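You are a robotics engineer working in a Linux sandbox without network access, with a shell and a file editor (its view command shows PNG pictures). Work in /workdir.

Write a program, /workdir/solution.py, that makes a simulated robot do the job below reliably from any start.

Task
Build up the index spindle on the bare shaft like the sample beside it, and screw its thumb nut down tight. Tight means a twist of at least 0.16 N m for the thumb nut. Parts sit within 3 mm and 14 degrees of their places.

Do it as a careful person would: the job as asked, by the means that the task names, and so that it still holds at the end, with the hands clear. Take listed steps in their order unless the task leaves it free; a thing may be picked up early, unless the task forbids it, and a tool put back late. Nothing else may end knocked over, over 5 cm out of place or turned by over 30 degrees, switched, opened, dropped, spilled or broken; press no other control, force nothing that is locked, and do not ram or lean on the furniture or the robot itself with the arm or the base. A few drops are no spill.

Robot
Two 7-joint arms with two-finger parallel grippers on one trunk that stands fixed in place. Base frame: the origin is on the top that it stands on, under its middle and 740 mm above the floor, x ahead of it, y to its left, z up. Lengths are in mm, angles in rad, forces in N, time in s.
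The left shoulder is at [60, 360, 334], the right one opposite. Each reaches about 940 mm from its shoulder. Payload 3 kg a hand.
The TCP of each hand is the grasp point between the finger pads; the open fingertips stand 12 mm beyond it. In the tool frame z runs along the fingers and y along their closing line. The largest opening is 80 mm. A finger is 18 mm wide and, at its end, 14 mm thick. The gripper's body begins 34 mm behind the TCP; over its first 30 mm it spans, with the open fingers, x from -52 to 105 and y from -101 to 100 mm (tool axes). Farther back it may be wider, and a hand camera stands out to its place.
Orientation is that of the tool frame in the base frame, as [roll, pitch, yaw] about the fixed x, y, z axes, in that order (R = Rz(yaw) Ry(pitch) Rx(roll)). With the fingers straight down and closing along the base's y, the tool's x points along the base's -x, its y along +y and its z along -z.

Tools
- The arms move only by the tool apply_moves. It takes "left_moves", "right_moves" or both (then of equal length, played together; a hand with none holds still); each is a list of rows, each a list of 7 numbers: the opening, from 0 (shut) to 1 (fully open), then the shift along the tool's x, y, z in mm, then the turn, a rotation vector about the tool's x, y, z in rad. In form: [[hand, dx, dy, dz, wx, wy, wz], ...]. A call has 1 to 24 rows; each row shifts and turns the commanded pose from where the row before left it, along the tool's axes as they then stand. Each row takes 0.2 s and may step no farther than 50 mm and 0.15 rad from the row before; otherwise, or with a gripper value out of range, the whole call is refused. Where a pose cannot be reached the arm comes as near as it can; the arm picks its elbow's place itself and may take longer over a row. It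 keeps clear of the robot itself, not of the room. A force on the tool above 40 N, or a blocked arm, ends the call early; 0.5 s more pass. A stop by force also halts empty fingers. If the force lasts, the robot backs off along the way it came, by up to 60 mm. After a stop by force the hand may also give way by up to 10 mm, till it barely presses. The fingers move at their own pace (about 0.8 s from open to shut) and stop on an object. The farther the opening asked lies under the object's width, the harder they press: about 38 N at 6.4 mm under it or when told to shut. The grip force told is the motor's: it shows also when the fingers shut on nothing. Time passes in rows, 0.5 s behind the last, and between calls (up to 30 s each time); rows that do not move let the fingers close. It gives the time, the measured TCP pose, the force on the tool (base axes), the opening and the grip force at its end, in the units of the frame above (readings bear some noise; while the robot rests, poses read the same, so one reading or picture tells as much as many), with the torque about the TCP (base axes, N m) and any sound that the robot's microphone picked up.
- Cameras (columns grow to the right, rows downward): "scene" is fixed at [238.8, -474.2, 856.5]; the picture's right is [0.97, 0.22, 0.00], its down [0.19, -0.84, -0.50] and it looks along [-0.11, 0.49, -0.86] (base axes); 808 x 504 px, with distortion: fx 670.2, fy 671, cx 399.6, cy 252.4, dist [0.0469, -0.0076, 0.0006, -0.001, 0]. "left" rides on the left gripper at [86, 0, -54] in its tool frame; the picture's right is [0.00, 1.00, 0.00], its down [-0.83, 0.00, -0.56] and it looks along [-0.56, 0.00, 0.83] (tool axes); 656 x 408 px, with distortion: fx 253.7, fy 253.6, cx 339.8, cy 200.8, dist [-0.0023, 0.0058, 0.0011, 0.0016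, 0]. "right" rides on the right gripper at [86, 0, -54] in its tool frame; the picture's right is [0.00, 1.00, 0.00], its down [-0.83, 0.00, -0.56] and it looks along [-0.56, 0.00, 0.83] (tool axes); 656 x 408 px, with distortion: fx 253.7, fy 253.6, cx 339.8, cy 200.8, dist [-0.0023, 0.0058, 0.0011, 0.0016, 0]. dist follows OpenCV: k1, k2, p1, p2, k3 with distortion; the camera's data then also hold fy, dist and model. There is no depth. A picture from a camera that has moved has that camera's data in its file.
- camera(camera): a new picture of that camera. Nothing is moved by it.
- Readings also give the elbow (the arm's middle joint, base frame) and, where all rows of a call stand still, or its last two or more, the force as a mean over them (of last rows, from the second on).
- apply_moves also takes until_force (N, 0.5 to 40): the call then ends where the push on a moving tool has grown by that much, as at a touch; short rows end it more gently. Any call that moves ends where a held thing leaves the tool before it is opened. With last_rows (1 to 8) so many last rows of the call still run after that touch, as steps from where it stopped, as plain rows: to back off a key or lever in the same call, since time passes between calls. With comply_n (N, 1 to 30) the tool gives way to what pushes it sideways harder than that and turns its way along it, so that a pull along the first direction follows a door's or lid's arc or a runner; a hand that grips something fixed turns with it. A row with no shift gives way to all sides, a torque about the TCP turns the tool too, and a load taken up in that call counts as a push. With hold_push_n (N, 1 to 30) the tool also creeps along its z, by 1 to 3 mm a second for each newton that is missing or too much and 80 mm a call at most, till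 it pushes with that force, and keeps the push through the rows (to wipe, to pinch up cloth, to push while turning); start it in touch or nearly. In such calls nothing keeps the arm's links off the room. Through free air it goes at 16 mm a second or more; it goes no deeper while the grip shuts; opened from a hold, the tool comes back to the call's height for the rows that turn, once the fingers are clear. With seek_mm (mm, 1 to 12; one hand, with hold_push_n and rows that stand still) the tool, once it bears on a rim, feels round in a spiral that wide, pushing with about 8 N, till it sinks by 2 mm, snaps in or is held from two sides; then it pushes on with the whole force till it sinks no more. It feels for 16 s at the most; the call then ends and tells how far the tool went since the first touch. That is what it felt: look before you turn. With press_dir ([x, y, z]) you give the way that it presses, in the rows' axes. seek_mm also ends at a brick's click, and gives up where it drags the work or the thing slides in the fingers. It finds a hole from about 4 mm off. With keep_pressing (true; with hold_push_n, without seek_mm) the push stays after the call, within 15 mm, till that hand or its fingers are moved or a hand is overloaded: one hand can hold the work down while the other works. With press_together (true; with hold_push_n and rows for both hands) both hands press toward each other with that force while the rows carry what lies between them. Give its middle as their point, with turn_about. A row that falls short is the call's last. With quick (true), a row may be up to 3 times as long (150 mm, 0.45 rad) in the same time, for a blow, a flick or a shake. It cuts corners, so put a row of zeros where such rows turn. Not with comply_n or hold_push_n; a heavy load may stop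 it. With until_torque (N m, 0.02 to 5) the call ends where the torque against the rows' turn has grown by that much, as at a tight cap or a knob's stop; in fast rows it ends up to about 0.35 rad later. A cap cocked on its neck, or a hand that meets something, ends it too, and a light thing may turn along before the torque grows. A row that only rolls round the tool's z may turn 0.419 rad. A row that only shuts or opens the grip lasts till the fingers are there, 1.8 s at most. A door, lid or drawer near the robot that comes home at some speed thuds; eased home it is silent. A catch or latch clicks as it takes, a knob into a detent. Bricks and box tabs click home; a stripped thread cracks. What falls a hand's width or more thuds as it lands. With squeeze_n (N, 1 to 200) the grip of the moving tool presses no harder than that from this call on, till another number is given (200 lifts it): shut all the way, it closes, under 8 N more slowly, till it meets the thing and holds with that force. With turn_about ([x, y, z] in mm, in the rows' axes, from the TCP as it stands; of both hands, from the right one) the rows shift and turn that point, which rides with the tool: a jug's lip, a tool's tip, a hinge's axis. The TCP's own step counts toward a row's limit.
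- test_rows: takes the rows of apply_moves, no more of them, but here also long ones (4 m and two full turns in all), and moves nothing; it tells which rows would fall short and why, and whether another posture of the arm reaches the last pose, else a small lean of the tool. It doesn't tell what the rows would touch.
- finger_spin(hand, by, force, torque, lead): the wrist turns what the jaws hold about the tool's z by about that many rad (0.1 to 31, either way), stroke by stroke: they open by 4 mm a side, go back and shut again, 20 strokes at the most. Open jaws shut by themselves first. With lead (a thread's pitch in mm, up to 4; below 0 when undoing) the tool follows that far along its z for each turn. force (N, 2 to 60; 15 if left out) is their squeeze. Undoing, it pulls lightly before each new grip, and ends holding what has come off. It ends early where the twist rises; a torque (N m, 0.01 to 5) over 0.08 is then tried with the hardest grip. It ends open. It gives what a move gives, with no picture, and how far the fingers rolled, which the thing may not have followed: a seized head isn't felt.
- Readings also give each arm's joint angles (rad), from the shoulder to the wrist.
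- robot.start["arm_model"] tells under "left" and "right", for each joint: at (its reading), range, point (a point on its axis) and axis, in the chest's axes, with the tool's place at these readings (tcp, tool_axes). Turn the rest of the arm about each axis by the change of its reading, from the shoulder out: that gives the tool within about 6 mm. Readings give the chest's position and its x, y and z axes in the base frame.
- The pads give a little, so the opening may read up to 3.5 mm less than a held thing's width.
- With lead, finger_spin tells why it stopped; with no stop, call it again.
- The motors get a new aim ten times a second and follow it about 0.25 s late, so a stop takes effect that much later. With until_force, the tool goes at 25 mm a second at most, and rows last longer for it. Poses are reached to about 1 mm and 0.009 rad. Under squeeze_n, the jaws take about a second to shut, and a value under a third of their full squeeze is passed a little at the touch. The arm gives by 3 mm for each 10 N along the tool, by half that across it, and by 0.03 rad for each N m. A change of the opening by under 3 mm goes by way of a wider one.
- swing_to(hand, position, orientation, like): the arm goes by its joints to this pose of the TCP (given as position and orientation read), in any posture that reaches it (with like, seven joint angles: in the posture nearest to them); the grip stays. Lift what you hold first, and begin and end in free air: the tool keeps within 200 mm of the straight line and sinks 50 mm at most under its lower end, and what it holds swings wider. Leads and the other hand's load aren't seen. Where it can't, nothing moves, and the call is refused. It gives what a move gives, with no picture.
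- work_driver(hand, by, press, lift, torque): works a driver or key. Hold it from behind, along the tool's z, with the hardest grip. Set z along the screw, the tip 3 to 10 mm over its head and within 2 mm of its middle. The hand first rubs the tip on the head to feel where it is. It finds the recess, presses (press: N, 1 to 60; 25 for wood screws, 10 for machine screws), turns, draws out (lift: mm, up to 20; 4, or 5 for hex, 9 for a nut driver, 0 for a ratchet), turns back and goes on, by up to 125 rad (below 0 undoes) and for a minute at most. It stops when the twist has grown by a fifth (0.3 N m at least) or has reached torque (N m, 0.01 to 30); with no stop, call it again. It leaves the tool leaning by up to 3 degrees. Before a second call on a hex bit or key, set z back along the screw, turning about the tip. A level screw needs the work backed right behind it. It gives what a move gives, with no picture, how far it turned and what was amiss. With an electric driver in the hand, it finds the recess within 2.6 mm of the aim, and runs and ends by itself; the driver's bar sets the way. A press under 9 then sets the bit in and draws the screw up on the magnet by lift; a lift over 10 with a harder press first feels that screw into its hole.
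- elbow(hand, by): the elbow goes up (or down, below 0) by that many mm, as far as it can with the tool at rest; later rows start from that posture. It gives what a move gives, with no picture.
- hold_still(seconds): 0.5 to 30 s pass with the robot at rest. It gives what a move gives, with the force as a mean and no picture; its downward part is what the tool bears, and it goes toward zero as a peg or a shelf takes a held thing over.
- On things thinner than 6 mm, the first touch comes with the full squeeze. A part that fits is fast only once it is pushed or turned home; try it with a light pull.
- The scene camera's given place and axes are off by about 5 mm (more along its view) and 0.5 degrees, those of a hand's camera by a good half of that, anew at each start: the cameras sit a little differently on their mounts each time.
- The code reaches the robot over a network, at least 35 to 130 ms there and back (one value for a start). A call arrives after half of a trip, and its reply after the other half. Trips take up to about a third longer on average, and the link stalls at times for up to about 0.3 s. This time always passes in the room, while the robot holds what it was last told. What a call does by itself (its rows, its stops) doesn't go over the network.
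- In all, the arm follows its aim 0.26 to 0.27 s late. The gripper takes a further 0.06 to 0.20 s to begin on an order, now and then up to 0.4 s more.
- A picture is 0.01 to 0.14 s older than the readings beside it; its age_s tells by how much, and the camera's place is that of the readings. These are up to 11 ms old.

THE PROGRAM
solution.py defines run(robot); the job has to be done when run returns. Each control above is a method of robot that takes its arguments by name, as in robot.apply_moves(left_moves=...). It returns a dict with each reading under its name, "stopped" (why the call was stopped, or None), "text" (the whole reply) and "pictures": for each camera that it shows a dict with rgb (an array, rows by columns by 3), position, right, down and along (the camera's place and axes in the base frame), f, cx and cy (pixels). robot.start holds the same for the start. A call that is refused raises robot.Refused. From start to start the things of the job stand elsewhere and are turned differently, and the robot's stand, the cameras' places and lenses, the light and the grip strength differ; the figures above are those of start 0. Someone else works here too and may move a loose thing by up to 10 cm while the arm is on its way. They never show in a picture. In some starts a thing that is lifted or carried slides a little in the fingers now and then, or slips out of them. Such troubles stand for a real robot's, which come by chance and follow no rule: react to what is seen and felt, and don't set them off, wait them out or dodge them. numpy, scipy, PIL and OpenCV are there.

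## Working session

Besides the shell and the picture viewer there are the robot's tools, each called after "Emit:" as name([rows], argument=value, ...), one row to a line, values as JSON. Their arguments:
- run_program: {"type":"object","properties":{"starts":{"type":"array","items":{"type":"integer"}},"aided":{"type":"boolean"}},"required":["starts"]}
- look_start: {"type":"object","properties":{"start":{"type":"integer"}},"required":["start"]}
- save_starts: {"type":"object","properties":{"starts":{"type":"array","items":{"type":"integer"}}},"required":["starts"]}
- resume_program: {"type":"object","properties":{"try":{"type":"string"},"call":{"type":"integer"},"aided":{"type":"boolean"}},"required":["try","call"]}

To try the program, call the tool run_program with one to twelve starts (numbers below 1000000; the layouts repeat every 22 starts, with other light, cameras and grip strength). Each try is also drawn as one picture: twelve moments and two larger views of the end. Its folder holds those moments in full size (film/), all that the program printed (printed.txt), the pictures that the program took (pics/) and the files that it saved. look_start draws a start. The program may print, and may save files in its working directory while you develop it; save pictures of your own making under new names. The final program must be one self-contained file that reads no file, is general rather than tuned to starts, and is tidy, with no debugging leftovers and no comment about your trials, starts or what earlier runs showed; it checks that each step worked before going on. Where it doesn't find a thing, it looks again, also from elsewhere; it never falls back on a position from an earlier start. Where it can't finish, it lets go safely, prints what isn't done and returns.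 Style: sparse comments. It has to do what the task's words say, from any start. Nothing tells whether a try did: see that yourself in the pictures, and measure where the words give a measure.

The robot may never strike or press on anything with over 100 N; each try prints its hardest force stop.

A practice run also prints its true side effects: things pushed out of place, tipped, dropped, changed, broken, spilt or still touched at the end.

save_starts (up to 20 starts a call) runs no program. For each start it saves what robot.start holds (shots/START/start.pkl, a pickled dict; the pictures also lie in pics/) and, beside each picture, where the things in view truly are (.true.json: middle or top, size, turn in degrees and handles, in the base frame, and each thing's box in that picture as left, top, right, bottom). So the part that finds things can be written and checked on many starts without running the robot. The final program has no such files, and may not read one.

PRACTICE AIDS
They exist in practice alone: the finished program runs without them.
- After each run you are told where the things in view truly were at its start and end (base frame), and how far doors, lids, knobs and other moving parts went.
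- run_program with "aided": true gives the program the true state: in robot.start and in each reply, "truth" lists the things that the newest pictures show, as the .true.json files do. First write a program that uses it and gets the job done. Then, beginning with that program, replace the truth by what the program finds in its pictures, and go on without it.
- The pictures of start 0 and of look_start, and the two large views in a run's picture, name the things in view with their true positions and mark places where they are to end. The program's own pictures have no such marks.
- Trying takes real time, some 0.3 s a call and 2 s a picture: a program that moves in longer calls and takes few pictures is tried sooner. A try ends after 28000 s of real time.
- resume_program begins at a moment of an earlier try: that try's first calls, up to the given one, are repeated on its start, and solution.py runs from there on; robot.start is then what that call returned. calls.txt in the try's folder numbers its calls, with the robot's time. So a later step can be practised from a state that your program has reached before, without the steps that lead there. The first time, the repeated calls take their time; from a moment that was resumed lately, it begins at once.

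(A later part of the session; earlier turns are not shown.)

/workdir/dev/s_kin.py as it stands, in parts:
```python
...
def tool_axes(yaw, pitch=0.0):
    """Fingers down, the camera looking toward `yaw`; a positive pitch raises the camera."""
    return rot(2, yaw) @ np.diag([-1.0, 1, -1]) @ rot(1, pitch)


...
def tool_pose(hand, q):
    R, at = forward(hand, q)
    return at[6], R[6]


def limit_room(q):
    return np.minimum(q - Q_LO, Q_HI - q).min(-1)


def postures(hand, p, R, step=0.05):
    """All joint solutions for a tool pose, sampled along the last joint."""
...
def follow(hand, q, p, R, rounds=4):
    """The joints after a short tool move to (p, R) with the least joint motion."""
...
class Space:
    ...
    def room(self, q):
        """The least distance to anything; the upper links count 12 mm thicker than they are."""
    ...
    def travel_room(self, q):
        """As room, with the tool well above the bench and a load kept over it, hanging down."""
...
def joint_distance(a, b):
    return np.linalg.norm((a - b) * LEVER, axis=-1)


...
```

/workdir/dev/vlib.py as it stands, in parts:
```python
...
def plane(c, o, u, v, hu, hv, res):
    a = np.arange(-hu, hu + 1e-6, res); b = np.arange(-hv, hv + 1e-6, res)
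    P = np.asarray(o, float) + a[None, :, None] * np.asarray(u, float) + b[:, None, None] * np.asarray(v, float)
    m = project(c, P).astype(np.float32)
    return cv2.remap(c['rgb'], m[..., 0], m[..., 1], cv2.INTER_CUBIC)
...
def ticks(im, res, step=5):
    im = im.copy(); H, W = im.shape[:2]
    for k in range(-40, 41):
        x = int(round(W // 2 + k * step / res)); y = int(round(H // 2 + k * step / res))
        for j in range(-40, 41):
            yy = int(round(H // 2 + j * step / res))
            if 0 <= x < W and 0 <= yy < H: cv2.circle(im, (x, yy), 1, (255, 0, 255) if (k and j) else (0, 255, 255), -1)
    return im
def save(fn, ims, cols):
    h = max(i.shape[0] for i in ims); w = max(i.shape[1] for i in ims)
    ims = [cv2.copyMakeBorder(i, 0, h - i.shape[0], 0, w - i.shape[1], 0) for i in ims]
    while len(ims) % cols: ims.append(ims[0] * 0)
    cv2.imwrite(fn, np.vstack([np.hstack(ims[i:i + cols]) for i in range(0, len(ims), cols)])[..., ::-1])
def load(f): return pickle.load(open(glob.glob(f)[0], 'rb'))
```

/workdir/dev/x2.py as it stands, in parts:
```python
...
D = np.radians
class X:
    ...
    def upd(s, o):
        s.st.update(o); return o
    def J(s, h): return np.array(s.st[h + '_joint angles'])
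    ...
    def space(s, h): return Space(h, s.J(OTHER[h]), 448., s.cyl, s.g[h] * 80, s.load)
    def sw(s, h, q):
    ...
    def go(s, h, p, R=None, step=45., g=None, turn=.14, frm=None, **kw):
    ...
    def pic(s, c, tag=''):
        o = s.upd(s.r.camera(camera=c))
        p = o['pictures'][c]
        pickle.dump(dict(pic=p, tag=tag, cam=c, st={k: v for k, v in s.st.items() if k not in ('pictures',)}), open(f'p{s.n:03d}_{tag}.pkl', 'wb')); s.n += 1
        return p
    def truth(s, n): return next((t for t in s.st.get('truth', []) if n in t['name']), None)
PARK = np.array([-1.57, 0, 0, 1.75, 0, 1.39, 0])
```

Emit:
run_program(starts=[0], aided=true)

```text
start 0: the program ran to its end; ended at 115 s after 70 calls; force stops 0; side effects: none; picture: runs/009_start0/film.png
truly, at the start (base frame, mm): toothed pulley middle [57.0, -216.0, 10.0], turned -58.0 degrees; slotted disc middle [145.0, -199.0, 7.0], turned -67.0 degrees; shaft spacer middle [285.0, 166.0, 7.0], turned 31.0 degrees; sensor flag middle [96.0, 197.0, 7.0], turned 161.0 degrees; thumb nut middle [199.0, 137.0, 7.0], turned 13.0 degrees; spindle base middle [155.0, 0.0, 56.0], turned -90.0 degrees
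truly, at the end (base frame, mm): toothed pulley middle [57.0, -216.0, 10.0], turned -58.0 degrees; slotted disc middle [145.0, -199.0, 7.0], turned -67.0 degrees; shaft spacer middle [285.0, 166.0, 7.0], turned 31.0 degrees; thumb nut middle [199.0, 137.0, 7.0], turned 13.0 degrees; spindle base middle [155.0, 0.0, 56.0], turned -90.0 degrees
, 0.0, 0.04] w 80.1 stop None t 64.4 dq 
[-0.25  0.56  1.33  2.71 -1.14  0.61 -1.05]
go l [155.   0. 150.] err [0.6 0.1 0.8] [ 0.03  0.11 -0.23] F [-0.1, 0.8, -0.4] T [0.0, 0.0, -0.01] w 80.1 stop None t 66.3 dq 
[-0.57  0.64  1.72  2.74 -0.97  0.79 -1.16]
plan left [-0.55  0.69  1.7   2.73 -1.02  0.83  0.45] 2 0.0s
go l [155.   0. 120.] err [ 0.1  0.1 -0.2] [-0.11 -0.09  0.07] F [0.0, 0.1, 0.1] T [0.03, 0.02, 0.02] w 80.1 stop None t 70.7 dq 
[-0.43  0.61  1.54  2.73 -1.07  0.71  0.48]
go l [155.   0.  88.] err [ 0.2 -0.1  0. ] [-0.11 -0.09  0.18] F [0.2, -0.2, -0.7] T [0.02, -0.02, -0.04] w 80.1 stop None t 72.1 dq 
[-0.26  0.59  1.34  2.71 -1.17  0.63  0.55]
go l [155.   0. 150.] err [0.2 0.6 0.6] [-0.11 -0.09  0.13] F [-0.4, 0.4, -0.6] T [-0.02, -0.02, -0.02] w 80.1 stop None t 74.1 dq 
[-0.56  0.65  1.71  2.74 -0.99  0.8   0.44]
plan left [-1.57  0.    0.    1.75  0.    1.39  0.  ] 5 2.6s
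  swing dqmax 0.56 dt 1.6 dq [ 0.05  0.03 -0.04  0.   -0.03 -0.01  0.03] dp [-0.01  0.15 -0.38] None
  swing dqmax 0.61 dt 1.7 dq [ 0.05  0.04 -0.01  0.01 -0.03 -0.03  0.04] dp [-0.56  0.24 -0.05] None
  swing dqmax 0.49 dt 1.7 dq [ 0.09  0.   -0.09  0.    0.01 -0.   -0.01] dp [-0.15 -0.39 -0.27] None
[ 1.52  0.13 -0.14  2.96 -2.78 -0.05 -0.55]
plan right [ 1.52  0.13 -0.14  2.96 -2.78 -0.05 -0.55] 6 1.8s
  swing dqmax 0.19 dt 3.2 dq [-0.04 -0.    0.03  0.    0.   -0.   -0.  ] dp [ 0.16  0.45 -0.23] None
  swing dqmax 0.22 dt 1.8 dq [-0.06 -0.    0.04 -0.    0.03  0.   -0.02] dp [-0.47 -1.26  0.1 ] None
  swing dqmax 0.19 dt 1.1 dq [ 0.04  0.02 -0.01  0.   -0.02 -0.    0.04] dp [-0.66  0.13 -0.72] None
  swing dqmax 0.40 dt 1.3 dq [-0.03  0.    0.03 -0.    0.    0.    0.01] dp [-0.15  0.21 -0.59] None
  swing dqmax 0.39 dt 1.3 dq [-0.07  0.    0.07 -0.    0.   -0.01  0.  ] dp [-0.27  0.23 -0.37] None
  swing dqmax 0.39 dt 1.3 dq [-0.19  0.    0.19  0.   -0.01 -0.    0.01] dp [-0.45 -0.21 -0.09] None
  swing dqmax 0.38 dt 1.3 dq [-0.07 -0.    0.07  0.    0.    0.01 -0.01] dp [-0.27  0.08 -0.65] None
  swing dqmax 0.19 dt 0.9 dq [-0.11 -0.    0.11  0.01  0.03  0.01 -0.04] dp [-0.19 -0.53 -0.12] None
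  swing dqmax 0.23 dt 1.0 dq [-0.15 -0.    0.13  0.01  0.06  0.01 -0.09] dp [-0.1  -0.45 -1.12] None
  REFUSED [ 1.28  0.07 -0.02  2.85 -2.6   0.04 -0.58] -> [ 1.52  0.13 -0.14  2.96 -2.78 -0.05 -0.55] [  57. -216.   50.] [14.31] it found no way there; nothing moved
[ 1.67  0.13  0.14  2.97  2.77 -0.05  0.6 ]
plan right [ 1.67  0.13  0.14  2.97  2.77 -0.05  0.6 ] None 5.0s
```

```bash
cd /workdir/runs/009_start0/; head -42 printed.txt | cut -c1-200 | sed 's/ F \[.*stop/ stop/'
```

```text
plan left [-1.57  0.    0.    1.75  0.    1.39  0.  ] 5 1.6s
  swing dqmax 0.45 dt 1.5 dq [ 0.04  0.02 -0.02 -0.   -0.03 -0.    0.03] dp [0.19 0.52 0.31] None
  swing dqmax 0.34 dt 1.5 dq [ 0.04  0.   -0.04  0.   -0.01 -0.01  0.01] dp [-0.37  0.3  -1.03] None
  swing dqmax 0.34 dt 1.3 dq [ 0.15  0.   -0.15 -0.    0.01  0.   -0.01] dp [-1.95  0.11 -0.77] None
plan right [-1.57  0.    0.    1.75  0.    1.39  0.  ] 3 0.9s
  swing dqmax 0.69 dt 1.6 dq [ 0.05  0.01 -0.02  0.01 -0.02 -0.02  0.04] dp [-0.57  0.31 -0.45] None
  swing dqmax 0.43 dt 1.5 dq [ 0.05  0.   -0.04 -0.   -0.01  0.    0.02] dp [-0.3  -0.46  0.25] None
  swing dqmax 0.43 dt 1.4 dq [ 0.08  0.   -0.08  0.    0.    0.    0.  ] dp [-1.35 -0.31 -0.77] None
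plan left [-2.34 -0.62 -2.37  2.08 -0.68  0.71  0.45] None 6.8s
[-1.42  0.   -0.15  1.75  0.    1.39 -0.  ]
go l [  57. -216.   60.] err [  2.1 735.1 254.4] [  0.02  -0.17 116.39] stop None t 33.0 dq [ 0.47 -0.15 -0.31 -0.04 -0.32  0.18  0.43]
[-0.88 -1.7  -0.49  3.03 -0.5   1.79 -0.47]
go l [  57. -216.   30.] err [  2.1 735.1 284.4] [  0.02  -0.17 116.39] stop None t 33.8 dq 
[-0.88 -1.7  -0.49  3.03 -0.5   1.79 -0.47]
go l [  57. -216.  100.] err [  1.8 735.9 284.2] [ -0.02  -0.23 116.39] stop None t 35.2 dq [-0.06  0.02  0.02  0.    0.03 -0.02 -0.05]
[-0.85 -1.55 -0.36  2.84 -0.37  1.83 -0.5 ]
plan left [ 0.21 -0.37  1.23  2.78  0.65  0.59  0.85] 2 0.0s
go l [155.   0. 120.] err [ 0.7 -0.  -0.3] [-0.09  0.11  0.09] stop None t 41.5 dq 
[-0.01 -0.23  1.45  2.79  0.56  0.44  0.92]
go l [155.   0.  88.] err [ 0.  -0.5 -0.6] [-0.09  0.11  0.09] stop None t 42.9 dq [-0.04  0.02  0.03  0.01 -0.05 -0.01  0.03]
[-0.62 -0.19  2.06  2.78  0.56  0.32  0.92]
go l [155.   0. 150.] err [-0.6  0.1  0.4] [-0.21  0.11  0.09] stop None t 44.9 dq [-0.03 -0.02  0.03 -0.    0.03  0.01 -0.02]
[ 0.29 -0.32  1.14  2.79  0.56  0.56  0.92]
plan left [-0.55  0.67  1.7   2.73 -1.01  0.81 -2.7 ] 6 0.4s
  swing dqmax 1.00 dt 2.1 dq [ 0.    0.03 -0.   -0.   -0.03  0.02  0.02] dp [-0.19  0.22  0.27] None
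go l [155.   0. 120.] err [ 0.  -0.   0.4] [ 0.    0.15 -0.01] stop None t 55.2 dq 
[-0.43  0.65  1.54  2.72 -1.1   0.74 -2.65]
go l [155.   0.  88.] err [ 0.6  0.3 -0.2] [ 0.    0.15 -0.01] stop None t 56.6 dq 
[-0.27  0.64  1.35  2.7  -1.2   0.67 -2.58]
go l [155.   0. 150.] err [0.  0.3 0.4] [-0.    0.15  0.1 ] stop None t 58.6 dq 
[-0.56  0.68  1.7   2.73 -1.01  0.82 -2.69]
plan left [-0.56  0.63  1.72  2.74 -0.98  0.79 -1.15] 2 0.0s
go l [155.   0. 120.] err [0.2 0.2 0.4] [ 0.03  0.11 -0.23] stop None t 63.0 dq 
[-0.43  0.58  1.55  2.73 -1.04  0.69 -1.11]
go l [155.   0.  88.] err [0.1 0.3 0.1] [ 0.03  0.11 -0.23] stop None t 64.4 dq 
[-0.25  0.56  1.33  2.71 -1.14  0.61 -1.05]
go l [155.   0. 150.] err [0.6 0.1 0.8] [ 0.03  0.11 -0.23] stop None t 66.3 dq 
[-0.57  0.64  1.72  2.74 -0.97  0.79 -1.16]
plan left [-0.55  0.69  1.7   2.73 -1.02  0.83  0.45] 2 0.0s
go l [155.   0. 120.] err [ 0.1  0.1 -0.2] [-0.11 -0.09  0.07] stop None t 70.7 dq 
[-0.43  0.61  1.54  2.73 -1.07  0.71  0.48]
go l [155.   0.  88.] err [ 0.2 -0.1  0. ] [-0.11 -0.09  0.18] stop None t 72.1 dq 
```

```bash
cd /workdir/dev; python -c "
from vlib import *
r=load('../runs/008_start0/p001*.pkl'); c=r['pic']
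from scipy.spatial.transform import Rotation as Ro
p=np.array(r['st']['right_position']);R=Ro.from_euler('xyz',r['st']['right_orientation']).as_matrix()
c['rgb']=(255*(c['rgb']/255.)**.55).astype(np.uint8)
ims=[]
for s in (1,-1):
  ims.append(ticks(plane(c,p+R@[0,40*s,0],R[:,0],R[:,2],25,25,.1),.1))
ims.append(cv2.resize(c['rgb'][255:355,415:515],None,fx=5,fy=5,interpolation=cv2.INTER_CUBIC))
save('../pics/a.png',ims,3)
"
```

```text
(no output)
```

View /workdir/pics/a.png

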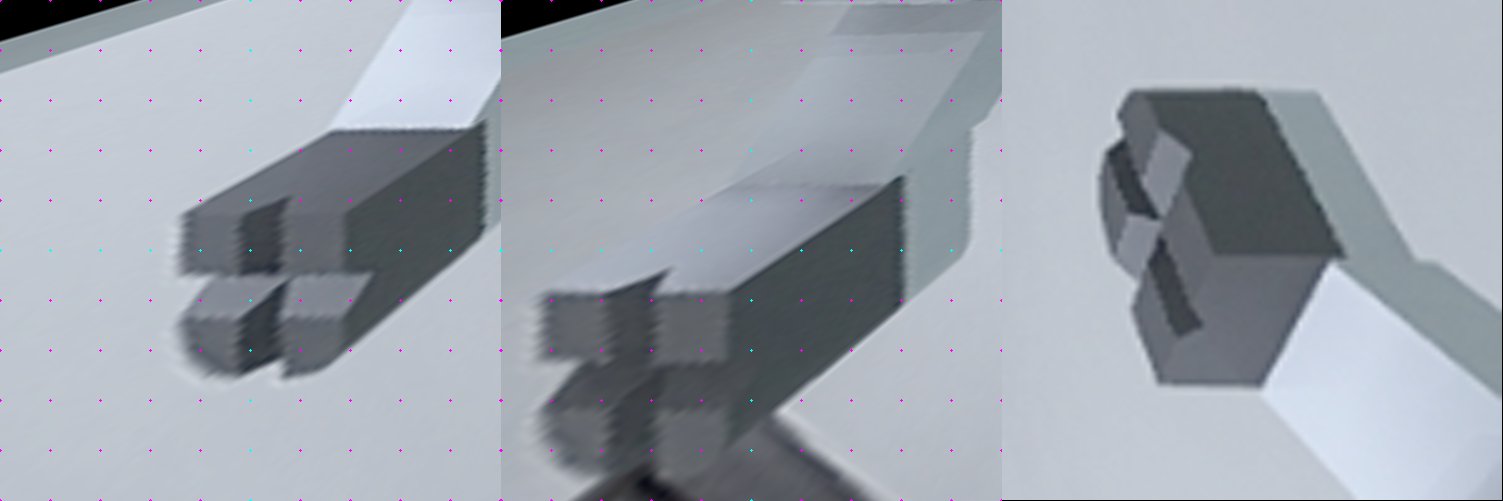

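```bash
cd /workdir/dev
cat > e5.py <<'EOF'
def natural(x, h, p, R, like=None):
    q = postures(h, np.array(p, float), R); sp = x.space(h)
    q = q[(abs(q[:, 2]) < 1.9) & (abs(q[:, 4]) < 1.8) & (q[:, 0] > -1)]
    sc = np.minimum(sp.room(q), 30) + 100 * np.minimum(limit_room(q), .3) - .01 * joint_distance(q, x.J(h) if like is None else like)
    return q[sc.argmax()], sc.max()
def run(robot):
    x = X(robot); x.cyl = [(155, 50, 8, 112), (155, 50, 64, 22), (265, 305, 64, 22), (265, 305, 30, 112)]
    T = {t['name'].split()[-1]: t for t in robot.start['truth']}
    x.sw('left', PARK); h = 'right'; S = np.array([155., 50, 0])
    for n, H, zg, yaw in (('pulley', 20, 20, 20), ('disc', 14, 16.5, 40), ('spacer', 14, 15, 90), ('flag', 14, 16.5, 90), ('nut', 14, 14, 60)):
        t = T[n]; c = np.array(t['centre'], float); flat = D(t['yaw'] - 90)
        if n == 'flag': c[:2] += 8 * np.array([np.cos(flat), np.sin(flat)])
        R = tool_axes(D(yaw)); x.load = None
        x.sw(h, natural(x, h, [c[0], c[1], 70], R)[0])
        x.go(h, [c[0], c[1], 60], R, g=(t['size'][0] if n in ('pulley', 'nut') else 24) / 80 + .2)
        x.pic(h, n + '_pre')
        x.go(h, [c[0], c[1], zg], R, step=10); x.pic(h, n + '_low')
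        o = x.go(h, [c[0], c[1], zg], R, g=0.); print('grip', o[h + '_finger_force']); x.pic(h, n + '_shut')
        x.go(h, [c[0], c[1], 80], R, step=15); x.pic(h, n + '_up'); print(x.truth(n))
        x.load = 30; x.g[h] = .4
        y2 = D(yaw) + np.pi - flat if n not in ('nut', 'spacer') else D(60)
        R = tool_axes(y2); x.sw(h, natural(x, h, S + [0, 0, 150], R)[0]); x.g[h] = 0.
        x.go(h, S + [0, 0, 112 + zg + 5], R, step=10); x.pic(h, n + '_over'); print(x.truth(n))
        if n == 'nut': break
        zs = {'flag': 96}.get(n, 83)
        o = x.go(h, S + [0, 0, zs], R, step=4, until_force=8); x.pic(h, n + '_down'); print(o['text'].split('chest axes')[1][50:], x.truth(n))
        o = x.go(h, x.cmd[h][0], R, g=.75); x.pic(h, n + '_rel'); print(o['text'].split('chest axes')[1][50:], x.truth(n))
        x.go(h, S + [0, 0, 150], R, step=15); x.pic(h, n + '_after'); print(x.truth(n))
    o = x.go(h, S + [0, 0, 100], R, step=2, until_force=4); x.pic(h, n + '_down'); print(o['text'].split('chest axes')[1][50:], x.truth(n))
    for k in range(5):
        o = x.upd(robot.finger_spin(hand=h, by=20, force=15, torque=.25, lead=1.25)); print(o['text']); x.pic(h, 'spin'); print(x.truth(n))
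        if o['stopped']: break
EOF
cat s_kin.py x2.py e5.py > ../solution.py
```

```text
(no output)
```

Emit:
run_program(starts=[2], aided=true)

```text
start 2: the program ran to its end; ended at 273 s after 110 calls; force stops 0; side effects: none; picture: runs/010_start2/film.png
truly, at the start (base frame, mm): toothed pulley middle [221.0, -146.0, 10.0], turned 48.0 degrees; slotted disc middle [269.0, 90.0, 7.0], turned 66.0 degrees; shaft spacer middle [144.0, 191.0, 7.0], turned 148.0 degrees; sensor flag middle [201.0, 182.0, 7.0], turned -84.0 degrees; thumb nut middle [290.0, -41.0, 7.0], turned 3.0 degrees; spindle base middle [155.0, 50.0, 56.0], turned -90.0 degrees
truly, at the end (base frame, mm): toothed pulley middle [155.0, 50.0, 46.0], turned -91.0 degrees; slotted disc middle [155.0, 50.0, 63.0], turned -91.0 degrees; shaft spacer middle [155.0, 50.0, 77.0], turned 119.0 degrees; sensor flag middle [163.0, 50.0, 90.0], turned -91.0 degrees; thumb nut middle [155.0, 50.0, 105.0], turned 5.0 degrees; spindle base middle [155.0, 50.0, 56.0], turned -90.0 degrees
-0.002, 2.951]
right_ft_force: [-0.4, -0.1, -0.6]
right_mean force: [-0.12, 0.2, -0.98]
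right_torque: [-0.01, 0.0, -0.01]
right_grip_width: 42.7
right_finger_force: 0.1
right_joint angles: [0.511, 0.101, 0.798, 2.662, -0.175, 0.41, 1.658]
right_elbow: [106.7, -263.6, 644.5]
chest position: [0.2, -0.0, 334.0]
chest axes: [[1.0, 0.0, 0.0], [0.0, 1.0, 0.0], [0.0, 0.0, 1.0]]
fingers rolled: 16.93
strokes: 6
{'name': 'thumb nut', 'centre': [155.0, 50.0, 109.0], 'size': [28.0, 28.0, 14.0], 'yaw': 124.0, 'tilt': 0, 'foot_top_z': [102.0, 116.0]}
time_s: 238.2
left_position: [61.0, 923.1, 455.6]
left_orientation: [-3.14, 0.003, -1.569]
left_ft_force: [-0.7, 1.0, 0.1]
left_mean force: [-0.34, 0.05, -0.2]
left_torque: [0.03, -0.03, -0.04]
left_grip_width: 79.8
left_finger_force: 0.1
left_joint angles: [-1.459, -0.003, -0.11, 1.754, 0.002, 1.388, 0.002]
left_elbow: [60.9, 443.3, 651.6]
right_position: [155.3, 49.9, 113.7]
right_orientation: [-3.137, 0.001, 2.944]
right_ft_force: [-0.2, 0.4, 0.6]
right_mean force: [0.1, 0.08, 0.18]
right_torque: [-0.04, 0.0, 0.01]
right_grip_width: 41.8
right_finger_force: 0.0
right_joint angles: [0.754, 0.098, 0.564, 2.656, -0.134, 0.412, 1.635]
right_elbow: [103.5, -259.4, 641.6]
chest position: [0.2, -0.0, 334.0]
chest axes: [[1.0, 0.0, 0.0], [0.0, 1.0, 0.0], [0.0, 0.0, 1.0]]
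fingers rolled: 15.708
strokes: 6
{'name': 'thumb nut', 'centre': [155.0, 50.0, 106.0], 'size': [28.0, 28.0, 14.0], 'yaw': -56.0, 'tilt': 0, 'foot_top_z': [99.0, 113.0]}
time_s: 273.3
left_position: [61.0, 923.1, 455.6]
left_orientation: [-3.14, 0.003, -1.569]
left_ft_force: [0.9, 0.4, -0.5]
left_mean force: [-0.01, 0.13, 0.09]
left_torque: [-0.01, 0.02, 0.01]
left_grip_width: 79.8
left_finger_force: 0.1
left_joint angles: [-1.459, -0.003, -0.11, 1.754, 0.002, 1.388, 0.002]
left_elbow: [60.9, 443.3, 651.6]
right_position: [155.3, 49.2, 111.8]
right_orientation: [-3.141, -0.005, -1.225]
right_ft_force: [-0.4, -0.9, -0.2]
right_mean force: [-0.06, -0.02, -0.02]
right_torque: [0.0, 0.0, 0.02]
right_grip_width: 41.8
right_finger_force: 0.1
right_joint angles: [0.557, 0.12, 0.747, 2.656, -0.213, 0.41, -0.421]
right_elbow: [113.4, -261.6, 638.6]
chest position: [0.2, -0.0, 334.0]
chest axes: [[1.0, 0.0, 0.0], [0.0, 1.0, 0.0], [0.0, 0.0, 1.0]]
fingers rolled: 4.974
strokes: 4
stopped: the twist at the wrist rose to the torque asked for
{'name': 'thumb nut', 'centre': [155.0, 50.0, 105.0], 'size': [28.0, 28.0, 14.0], 'yaw': 5.0, 'tilt': 0, 'foot_top_z': [98.0, 112.0]}
```

```bash
cd /workdir/runs/010_start2/; grep -v -E '^(left_|chest|right_(el|joint|ft|orient)|plan|  swing)' printed.txt | sed -e "s/'size.*'yaw/'yaw/; s/'foot.*//" | cut -c1-190 | head -110 | tail -107 | grep -v '^go r \[.* \(60\|80\)\. *\]'
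```

```text
go r [ 221. -146.   20.] err [-0.6  1.  -0.3] [-0.09 -0.03  0.09] F [0.3, -0.8, -0.4] T [0.02, 0.0, -0.05] w 53.2 stop None t 15.4 dq 
go r [ 221. -146.   20.] err [-0.7  1.  -0.1] [-0.13  0.08  0.09] F [-0.2, -0.8, 0.9] T [-0.02, -0.02, -0.02] w 36.9 stop None t 17.2 dq 
grip 25.4
{'name': 'toothed pulley', 'centre': [222.0, -146.0, 70.0], 'yaw': 47.0, 'tilt': 0, 
  REFUSED [-0.3  -0.27  1.5   2.76  0.31  0.78 -1.11] -> [-0.33  0.22  1.57  2.6  -0.48  0.7  -2.23] [185.23  30.72 145.85] [19.93] it found no way there; nothing moved
go r [155.  50. 137.] err [0.5 0.2 1.1] [ 0.25  0.1  -0.29] F [-0.2, -0.2, -0.5] T [0.04, -0.01, 0.02] w 36.9 stop None t 25.3 dq 
{'name': 'toothed pulley', 'centre': [155.0, 49.0, 128.0], 'yaw': -91.0, 'tilt': 0, 
go r [155.  50.  83.] err [ 0.7  0.5 -0.2] [ 0.11 -0.16 -0.12] F [1.5, 3.8, 1.1] T [0.07, 0.0, 0.02] w 36.9 stop None t 28.8 dq 
0]] {'name': 'toothed pulley', 'centre': [155.0, 50.0, 73.0], 'yaw': -91.0, 'tilt': 0, 
go r [155.  50.  83.] err [ 0.7  0.6 -0.6] [ 0.11 -0.16 -0.12] F [-0.4, 0.2, -0.2] T [0.01, -0.02, -0.01] w 59.7 stop None t 30.2 dq 
0]] {'name': 'toothed pulley', 'centre': [155.0, 50.0, 46.0], 'yaw': -91.0, 'tilt': 0, 
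go r [155.  50. 150.] err [ 0.  -1.4 -1.9] [ 0.19 -0.   -0.12] F [-0.8, -0.5, 0.3] T [0.0, 0.01, 0.0] w 59.7 stop None t 31.9 dq [ 0.03  0.01 -0.03  0.   -0.02 -0.    0.01]
{'name': 'toothed pulley', 'centre': [155.0, 50.0, 46.0], 'yaw': -91.0, 'tilt': 0, 
go r [269.   90.   16.5] err [-1.5  0.1  0.7] [ 0.05  0.26 -0.32] F [0.6, 0.2, 1.1] T [0.03, 0.02, 0.0] w 39.6 stop None t 41.7 dq 
go r [269.   90.   16.5] err [-1.3 -0.1  0.7] [0.05 0.26 0.31] F [-0.3, 0.1, 0.9] T [0.02, 0.0, -0.01] w 23.5 stop None t 42.8 dq 
grip 24.8
{'name': 'slotted disc', 'centre': [268.0, 89.0, 69.0], 'yaw': 66.0, 'tilt': 0, 
go r [155.   50.  133.5] err [ 0.1 -0.4 -0.4] [-0.06  0.13 -0.12] F [0.5, 0.3, -1.4] T [-0.02, 0.02, 0.0] w 23.5 stop None t 52.5 dq 
{'name': 'slotted disc', 'centre': [155.0, 50.0, 123.0], 'yaw': -91.0, 'tilt': 0, 
go r [155.  50.  83.] err [-0.1 -0.4  0.3] [-0.06  0.13 -0.12] F [-0.3, 0.0, -0.8] T [0.02, -0.02, 0.01] w 23.5 stop None t 55.8 dq 
0]] {'name': 'slotted disc', 'centre': [155.0, 50.0, 73.0], 'yaw': -91.0, 'tilt': 0, 
go r [155.  50.  83.] err [-0.1 -0.4  0.3] [-0.06  0.13 -0.12] F [-0.1, 0.2, -0.3] T [-0.02, -0.02, -0.02] w 60.3 stop None t 57.1 dq 
0]] {'name': 'slotted disc', 'centre': [155.0, 50.0, 63.0], 'yaw': -91.0, 'tilt': 0, 
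go r [155.  50. 150.] err [-0.6  0.   0.2] [ 0.04  0.08 -0.12] F [0.0, -0.1, -0.2] T [-0.02, -0.03, 0.0] w 60.3 stop None t 58.7 dq 
{'name': 'slotted disc', 'centre': [155.0, 50.0, 63.0], 'yaw': -91.0, 'tilt': 0, 
go r [144. 191.  15.] err [-0.2  0.  -1.3] [-0.23 -0.03 -0.01] F [-0.6, -0.8, -0.2] T [-0.01, -0.01, 0.0] w 40.4 stop None t 67.2 dq 
go r [144. 191.  15.] err [ 0.1  0.2 -0.5] [-0.23 -0.03 -0.01] F [1.1, 0.6, 1.9] T [0.0, 0.01, -0.02] w 21.1 stop None t 68.2 dq 
grip 25.1
{'name': 'shaft spacer', 'centre': [144.0, 191.0, 72.0], 'yaw': 148.0, 'tilt': 0, 
go r [155.  50. 132.] err [ 0.1 -0.3  1.5] [ 0.01  0.02 -0.03] F [0.1, 0.0, 0.4] T [0.01, -0.01, 0.01] w 21.1 stop None t 75.4 dq 
{'name': 'shaft spacer', 'centre': [155.0, 49.0, 126.0], 'yaw': 118.0, 'tilt': 0, 
go r [155.  50.  83.] err [-0.1  0.4  1. ] [ 0.01  0.02 -0.03] F [0.6, -0.7, 0.5] T [0.02, 0.0, 0.03] w 21.1 stop stopped in row 13 (right hand): the force on the tool changed by as much as 
0]]
stopped in row 13 (right hand): the force on the tool changed by as much as was asked; the commanded pose now lies on the row's line, as far along as the tool got {'name': 'shaft spacer', 'c
go r [154.9  50.4  84. ] err [0. 0. 0.] [ 0.01  0.02 -0.03] F [-0.4, 0.0, 0.0] T [-0.02, -0.05, -0.05] w 60.5 stop None t 80.4 dq 
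0]] {'name': 'shaft spacer', 'centre': [155.0, 50.0, 77.0], 'yaw': 118.0, 'tilt': 0, 
go r [155.  50. 150.] err [-0.2 -1.   0.5] [ 0.11 -0.04 -0.03] F [0.6, 0.6, -0.5] T [0.02, 0.01, 0.02] w 60.5 stop None t 82.1 dq 
{'name': 'shaft spacer', 'centre': [155.0, 50.0, 77.0], 'yaw': 118.0, 'tilt': 0, 
go r [193.04 181.16  16.5 ] err [0.26 0.04 0.1 ] [ 0.    0.21 -0.01] F [-0.5, 0.1, 0.5] T [-0.03, 0.03, 0.01] w 40.5 stop None t 86.9 dq 
go r [193.04 181.16  16.5 ] err [0.26 0.04 0.2 ] [ 0.    0.21 -0.01] F [0.2, -0.3, 0.2] T [-0.03, 0.02, 0.01] w 23.2 stop None t 88.2 dq 
grip 24.9
{'name': 'sensor flag', 'centre': [200.0, 181.0, 70.0], 'yaw': -84.0, 'tilt': 0, 
go r [155.   50.  133.5] err [ 0.1  0.2 -0.2] [-0.24 -0.07  0.03] F [-0.7, 0.8, 0.1] T [0.01, -0.04, -0.01] w 23.2 stop None t 93.7 dq 
{'name': 'sensor flag', 'centre': [163.0, 51.0, 124.0], 'yaw': -90.0, 'tilt': 0, 
go r [155.  50.  96.] err [0.3 0.1 4. ] [-0.24 -0.07  0.03] F [0.5, -0.6, 0.1] T [0.0, 0.03, 0.03] w 23.2 stop stopped in row 10 (right hand): the force on the tool changed by as much as was
0]]
stopped in row 10 (right hand): the force on the tool changed by as much as was asked; the commanded pose now lies on the row's line, as far along as the tool got {'name': 'sensor flag', 'ce
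go r [155.3  50.1 100. ] err [ 0.  -0.1  0. ] [ 0.29  0.06 -0.03] F [-0.3, 0.3, 0.1] T [0.04, 0.04, -0.01] w 60.1 stop None t 97.9 dq 
0]] {'name': 'sensor flag', 'centre': [163.0, 50.0, 90.0], 'yaw': -90.0, 'tilt': 0, 
go r [155.  50. 150.] err [0.1 0.1 0. ] [ 0.29  0.06 -0.03] F [-0.1, 1.1, -0.1] T [0.01, 0.01, 0.0] w 60.1 stop None t 99.3 dq 
{'name': 'sensor flag', 'centre': [163.0, 50.0, 90.0], 'yaw': -90.0, 'tilt': 0, 
go r [290. -41.  14.] err [-0.2  0.7  0. ] [-0.05 -0.08  0.02] F [0.0, 0.6, 0.5] T [0.0, -0.01, 0.01] w 44.1 stop None t 106.1 dq 
go r [290. -41.  14.] err [-0.1  0.7  0.1] [-0.05 -0.08  0.02] F [0.6, 0.1, 0.1] T [0.02, 0.01, 0.01] w 27.4 stop None t 107.3 dq 
grip 24.9
{'name': 'thumb nut', 'centre': [290.0, -42.0, 72.0], 'yaw': 3.0, 'tilt': 0, 
go r [155.  50. 131.] err [-1.4  1.  -0.5] [ 0.24 -0.16  0.19] F [0.0, -1.1, 0.1] T [-0.01, 0.02, 0.01] w 27.4 stop None t 112.6 dq 
{'name': 'thumb nut', 'centre': [154.0, 51.0, 123.0], 'yaw': 4.0, 'tilt': 0, 
go r [155.  50. 100.] err [ 0.   0.1 19.3] [ 0.24 -0.16  0.19] F [0.9, 1.0, -1.8] T [0.01, -0.02, -0.04] w 27.1 stop stopped in row 7 (right hand): the force on the tool changed by as much a
0]]
stopped in row 7 (right hand): the force on the tool changed by as much as was asked; the commanded pose now lies on the row's line, as far along as the tool got {'name': 'thumb nut', 'centr
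time_s: 176.6
right_position: [155.1, 50.2, 117.3]
right_mean force: [-0.12, 0.2, -0.98]
right_torque: [-0.01, 0.0, -0.01]
right_grip_width: 42.7
right_finger_force: 0.1
fingers rolled: 16.93
strokes: 6
{'name': 'thumb nut', 'centre': [155.0, 50.0, 109.0], 'yaw': 124.0, 'tilt': 0, 
time_s: 238.2
right_position: [155.3, 49.9, 113.7]
right_mean force: [0.1, 0.08, 0.18]
right_torque: [-0.04, 0.0, 0.01]
right_grip_width: 41.8
right_finger_force: 0.0
fingers rolled: 15.708
strokes: 6
{'name': 'thumb nut', 'centre': [155.0, 50.0, 106.0], 'yaw': -56.0, 'tilt': 0, 
time_s: 273.3
right_position: [155.3, 49.2, 111.8]
right_mean force: [-0.06, -0.02, -0.02]
right_torque: [0.0, 0.0, 0.02]
right_grip_width: 41.8
right_finger_force: 0.1
fingers rolled: 4.974
strokes: 4
stopped: the twist at the wrist rose to the torque asked for
{'name': 'thumb nut', 'centre': [155.0, 50.0, 105.0], 'yaw': 5.0, 'tilt': 0, 
```

View /workdir/runs/010_start2/film.png

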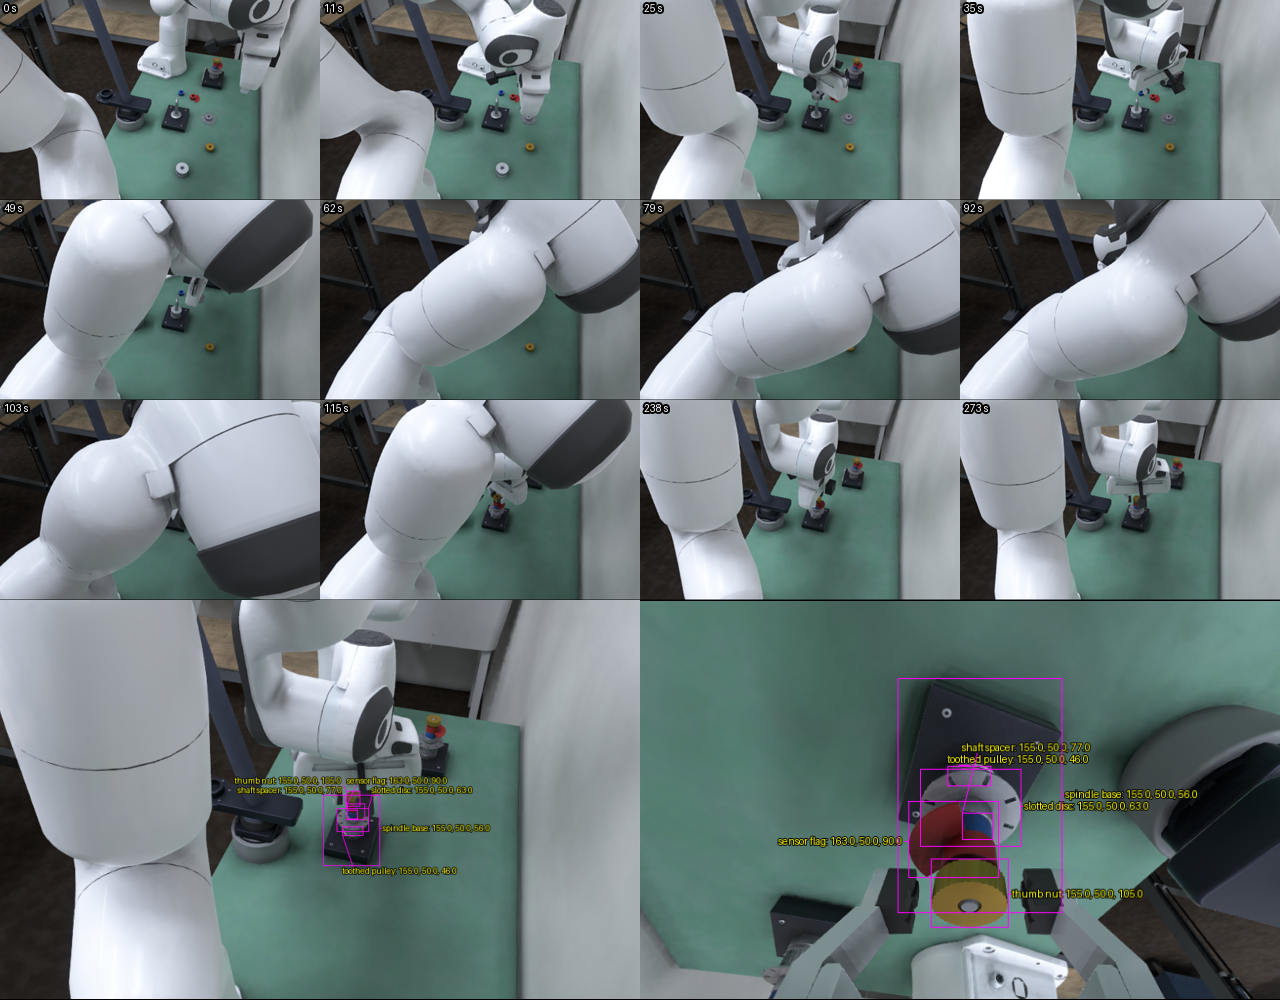

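```bash
cd /workdir/dev
cat > e6.py <<'EOF'
def run(robot):
    x = X(robot); x.cyl = [(155, 50, 8, 112), (155, 50, 64, 22), (265, 305, 64, 22), (265, 305, 30, 112)]
    x.sw('left', PARK); h = 'right'
    def direct(q, like=True):
        p, R = tool_pose(h, q); t0 = x.st['time_s']; q0 = x.J(h)
        try: o = x.upd(robot.swing_to(hand=h, position=p.tolist(), orientation=Rotation.from_matrix(R).as_euler('xyz').tolist(), **({'like': q.tolist()} if like else {})))
        except robot.Refused as e: print('REFUSED', q, p, 'room', x.space(h).room(q), 'lim %.2f' % limit_room(q), 'dist %.0f' % joint_distance(q, q0), e); return False
        x.cmd[h] = p, R
        print('ok', q, p, 'room', x.space(h).room(q), 'lim %.2f' % limit_room(q), 'dist %.0f' % joint_distance(q, q0), 'dt %.1f' % (o['time_s'] - t0), 'off %.0f' % joint_distance(q, x.J(h)), o['stopped'] or ''); return True
    a = np.array([-0.3, -0.27, 1.5, 2.76, 0.31, 0.78, -1.11]); b = np.array([-0.33, 0.22, 1.57, 2.6, -0.48, 0.7, -2.23])
    x.sw(h, a); direct(b); direct(b); direct(a); direct((a + b) / 2); direct(b)
    rng = np.random.default_rng(1); n = 0; sp = x.space(h)
    while n < 110:
        q0 = x.J(h)
        p = rng.uniform([30, -280, 50], [330, 250, 200]); Q = postures(h, p, tool_axes(rng.uniform(-np.pi, np.pi), rng.uniform(-.3, .3)))
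        if not len(Q): continue
        Q = Q[(abs(Q[:, 2]) < 2.2) & (abs(Q[:, 4]) < 2.3) & (joint_distance(Q, q0) < 650) & (limit_room(Q) > .02)]
        if not len(Q): continue
        q = Q[rng.integers(len(Q))]
        if sp.travel_room(np.linspace(q0, q, 40))[5:].min() < 8: continue
        direct(q); n += 1
EOF
cat s_kin.py x2.py e6.py > ../solution.py
```

```text
(no output)
```

Emit:
run_program(starts=[2], aided=true)

```text
start 2: the program ran to its end; ended at 360 s after 122 calls; force stops 0; side effects: none; picture: runs/011_start2/film.png
truly, at the start (base frame, mm): toothed pulley middle [221.0, -146.0, 10.0], turned 48.0 degrees; slotted disc middle [269.0, 90.0, 7.0], turned 66.0 degrees; shaft spacer middle [144.0, 191.0, 7.0], turned 148.0 degrees; sensor flag middle [201.0, 182.0, 7.0], turned -84.0 degrees; thumb nut middle [290.0, -41.0, 7.0], turned 3.0 degrees; spindle base middle [155.0, 50.0, 56.0], turned -90.0 degrees
truly, at the end (base frame, mm): toothed pulley middle [221.0, -146.0, 10.0], turned 48.0 degrees; slotted disc middle [352.0, 54.0, 7.0], turned 67.0 degrees; shaft spacer middle [144.0, 191.0, 7.0], turned 148.0 degrees; sensor flag middle [201.0, 182.0, 7.0], turned -84.0 degrees; thumb nut middle [290.0, -41.0, 7.0], turned 3.0 degrees; spindle base middle [155.0, 50.0, 56.0], turned -90.0 degrees
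64] lim 0.47 dist 603 dt 4.9 off 20 
ok [ 0.31  0.41  1.1   2.21 -0.49  0.81 -1.55] [156.33 174.83 187.86] room [12.38] lim 0.83 dist 447 dt 4.8 off 3 
ok [-0.19  0.69  1.4   2.23 -0.88  1.   -0.9 ] [276.53 118.22 191.37] room [43.63] lim 0.81 dist 339 dt 1.6 off 17 
ok [ 0.4   0.79  0.94  1.73 -0.52  1.12 -2.1 ] [279.25 229.34 160.13] room [36.39] lim 0.94 dist 456 dt 2.4 off 3 
ok [ 0.71  0.38  0.73  2.26 -0.09  0.75  0.95] [101.29 145.54 127.17] room [16.75] lim 0.77 dist 532 dt 4.9 off 19 
ok [ 1.53  0.25 -0.25  2.2  -0.33  0.75 -1.25] [244.78 154.95 172.9 ] room [26.84] lim 0.83 dist 607 dt 3.7 off 44 
ok [ 1.2  -0.25 -0.11  2.76 -0.1   0.58  0.6 ] [242.5  -10.55 196.81] room [58.69] lim 0.28 dist 463 dt 3.3 off 23 
ok [ 1.45 -0.13 -0.79  2.87 -0.73  0.23  1.  ] [327.55 -95.3  133.58] room [71.55] lim 0.17 dist 371 dt 1.8 off 49 
ok [ 1.98 -0.66 -1.27  2.94 -1.06  0.76 -0.2 ] [ 226.11 -108.17  135.  ] room [14.7] lim 0.10 dist 522 dt 2.4 off 42 
ok [ 2.79 -0.66 -1.78  2.38 -0.93  0.61 -3.1 ] [302.3  104.81 178.02] room [39.5] lim 0.07 dist 640 dt 4.6 off 24 
ok [ 2.15 -0.24 -1.19  2.56 -0.35  0.71 -1.45] [304.62   8.58 198.97] room [42.46] lim 0.48 dist 524 dt 3.0 off 27 
REFUSED [ 2.01  0.28 -1.52  2.87 -2.14 -0.2  -0.3 ] [ 256.49 -210.7    80.29] room [21.69] lim 0.16 dist 590 it found no way there; nothing moved
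ok [ 2.09  0.36 -1.02  2.62  0.44  0.44  1.65] [312.8  -26.99  88.09] room [49.39] lim 0.42 dist 505 dt 5.1 off 4 
ok [ 1.88 -0.37 -1.05  2.91 -0.67  0.53  0.7 ] [238.53 -81.85 136.67] room [68.79] lim 0.13 dist 509 dt 2.2 off 15 
ok [ 1.84  0.34 -0.69  2.12  0.33  1.05  0.05] [250.03 119.64 170.91] room [48.58] lim 0.92 dist 623 dt 2.2 off 51 
ok [ 1.02 -0.16 -0.06  2.71  0.2   0.65  1.  ] [271.5  -34.83 173.5 ] room [80.62] lim 0.32 dist 608 dt 2.1 off 21 
ok [ 1.96  0.03 -0.66  2.47  0.39  0.78  0.9 ] [152.07  81.42 175.46] room [17.05] lim 0.56 dist 579 dt 2.2 off 226 
ok [ 1.13  0.25 -0.13  2.76  0.15 -0.02 -3.05] [297.16 -31.01  57.23] room [54.04] lim 0.27 dist 574 dt 6.2 off 13 
ok [ 1.18  0.23 -0.06  2.27  0.16  0.56 -0.75] [298.76 141.1  168.16] room [43.54] lim 0.77 dist 384 dt 3.9 off 31 
ok [ 0.59  0.42  0.53  2.38 -0.15  0.63  0.6 ] [226.31  59.4   57.07] room [18.61] lim 0.65 dist 461 dt 2.6 off 6 
ok [ 0.08 -0.22  0.93  2.75  0.32  0.49  0.2 ] [295.83 -38.7  164.69] room [84.11] lim 0.28 dist 514 dt 1.9 off 1 
ok [-0.5   0.06  1.64  2.82 -0.13  0.32 -0.95] [200.97 -15.53 107.2 ] room [36.17] lim 0.22 dist 467 dt 2.3 off 23
```

```bash
cd /workdir/runs/011_start2/; grep -E '^(ok|REF)' printed.txt | head -6; echo; grep -B1 REFUSED printed.txt | tail -n +4| cut -c1-150; python - <<'EOF'
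import re,numpy as np
L=[l for l in open('printed.txt') if l.startswith('ok')]
q=np.array([[float(v) for v in re.findall(r'\[(.*?)\]',l)[0].split()] for l in L]); dt=np.array([float(re.search(r'dt (\S+)',l)[1]) for l in L]); off=np.array([float(re.search(r'off (\S+)',l)[1]) for l in L])
d=abs(np.diff(q,axis=0)); 
A=np.c_[np.ones(len(d)),d.max(1)]; c=np.linalg.lstsq(A,dt[1:],rcond=None)[0]; r=dt[1:]-A@c; print(c,np.round(np.sort(r)[[0,5,50,-10,-5,-3,-2,-1]],1)); print(np.sort(off)[-12:])
for i in np.argsort(r)[-4:]: print(q[i],q[i+1],dt[i+1])
EOF
```

```text
ok [-0.33  0.22  1.57  2.6  -0.48  0.7  -2.23] [183.7   32.88 146.77] room [18.78] lim 0.44 dist 372 dt 2.2 off 22 
ok [-0.33  0.22  1.57  2.6  -0.48  0.7  -2.23] [183.7   32.88 146.77] room [18.78] lim 0.44 dist 22 dt 0.8 off 21 
ok [-0.3  -0.27  1.5   2.76  0.31  0.78 -1.11] [207.   -83.53 108.38] room [26.42] lim 0.28 dist 372 dt 2.2 off 23 
ok [-0.32 -0.03  1.54  2.68 -0.08  0.74 -1.67] [193.15 -30.12 120.38] room [17.29] lim 0.36 dist 196 dt 1.5 off 31 
ok [-0.33  0.22  1.57  2.6  -0.48  0.7  -2.23] [183.7   32.88 146.77] room [18.78] lim 0.44 dist 193 dt 1.5 off 22 
ok [ 0.21  0.16  0.8   2.73 -0.12  0.22 -0.7 ] [256.05   5.22  99.46] room [55.83] lim 0.31 dist 467 dt 2.8 off 28 

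[0.81924004 1.33128665] [-0.1 -0.1 -0.   0.1  0.2  0.2  0.2  0.3]
[ 51.  52.  53.  55.  56.  58.  61.  61.  64.  89.  96. 226.]
[-0.83  0.32  1.72  2.92 -0.38  0.4  -1.7 ] [-0.09  0.29  1.11  2.54 -0.21  0.44 -1.15] 2.0
[ 0.09  0.31  0.99  2.23 -0.11  0.89 -2.2 ] [ 0.22 -0.27  1.05  2.89  0.47  0.44 -1.7 ] 1.9
[ 0.59  0.42  0.53  2.38 -0.15  0.63  0.6 ] [ 0.08 -0.22  0.93  2.75  0.32  0.49  0.2 ] 1.9
[-0.11  0.48  1.08  2.57  1.86 -0.4  -2.1 ] [-0.27 -0.34  1.36  2.9   0.74  0.49 -0.8 ] 2.8
```

```bash
cd /workdir/dev
python -c "
from vlib import *
ims=[]
for k in ('pre','low','over','after'):
  for n in ('pulley','disc','spacer','flag','nut'):
    try: c=load(f'../runs/010_start2/p*_{n}_{k}.pkl')['pic']
    except: c=load(f'../runs/010_start2/p*_spin.pkl')['pic']
    y0={'pre':150,'low':235,'over':235,'after':70 if n!='nut' else 235}[k]
    ims.append(cv2.resize(c['rgb'][y0:y0+150,250:430],None,fx=1.8,fy=1.8,interpolation=cv2.INTER_CUBIC))
save('../pics/a.png',ims,5)
"
```

```text
(no output)
```

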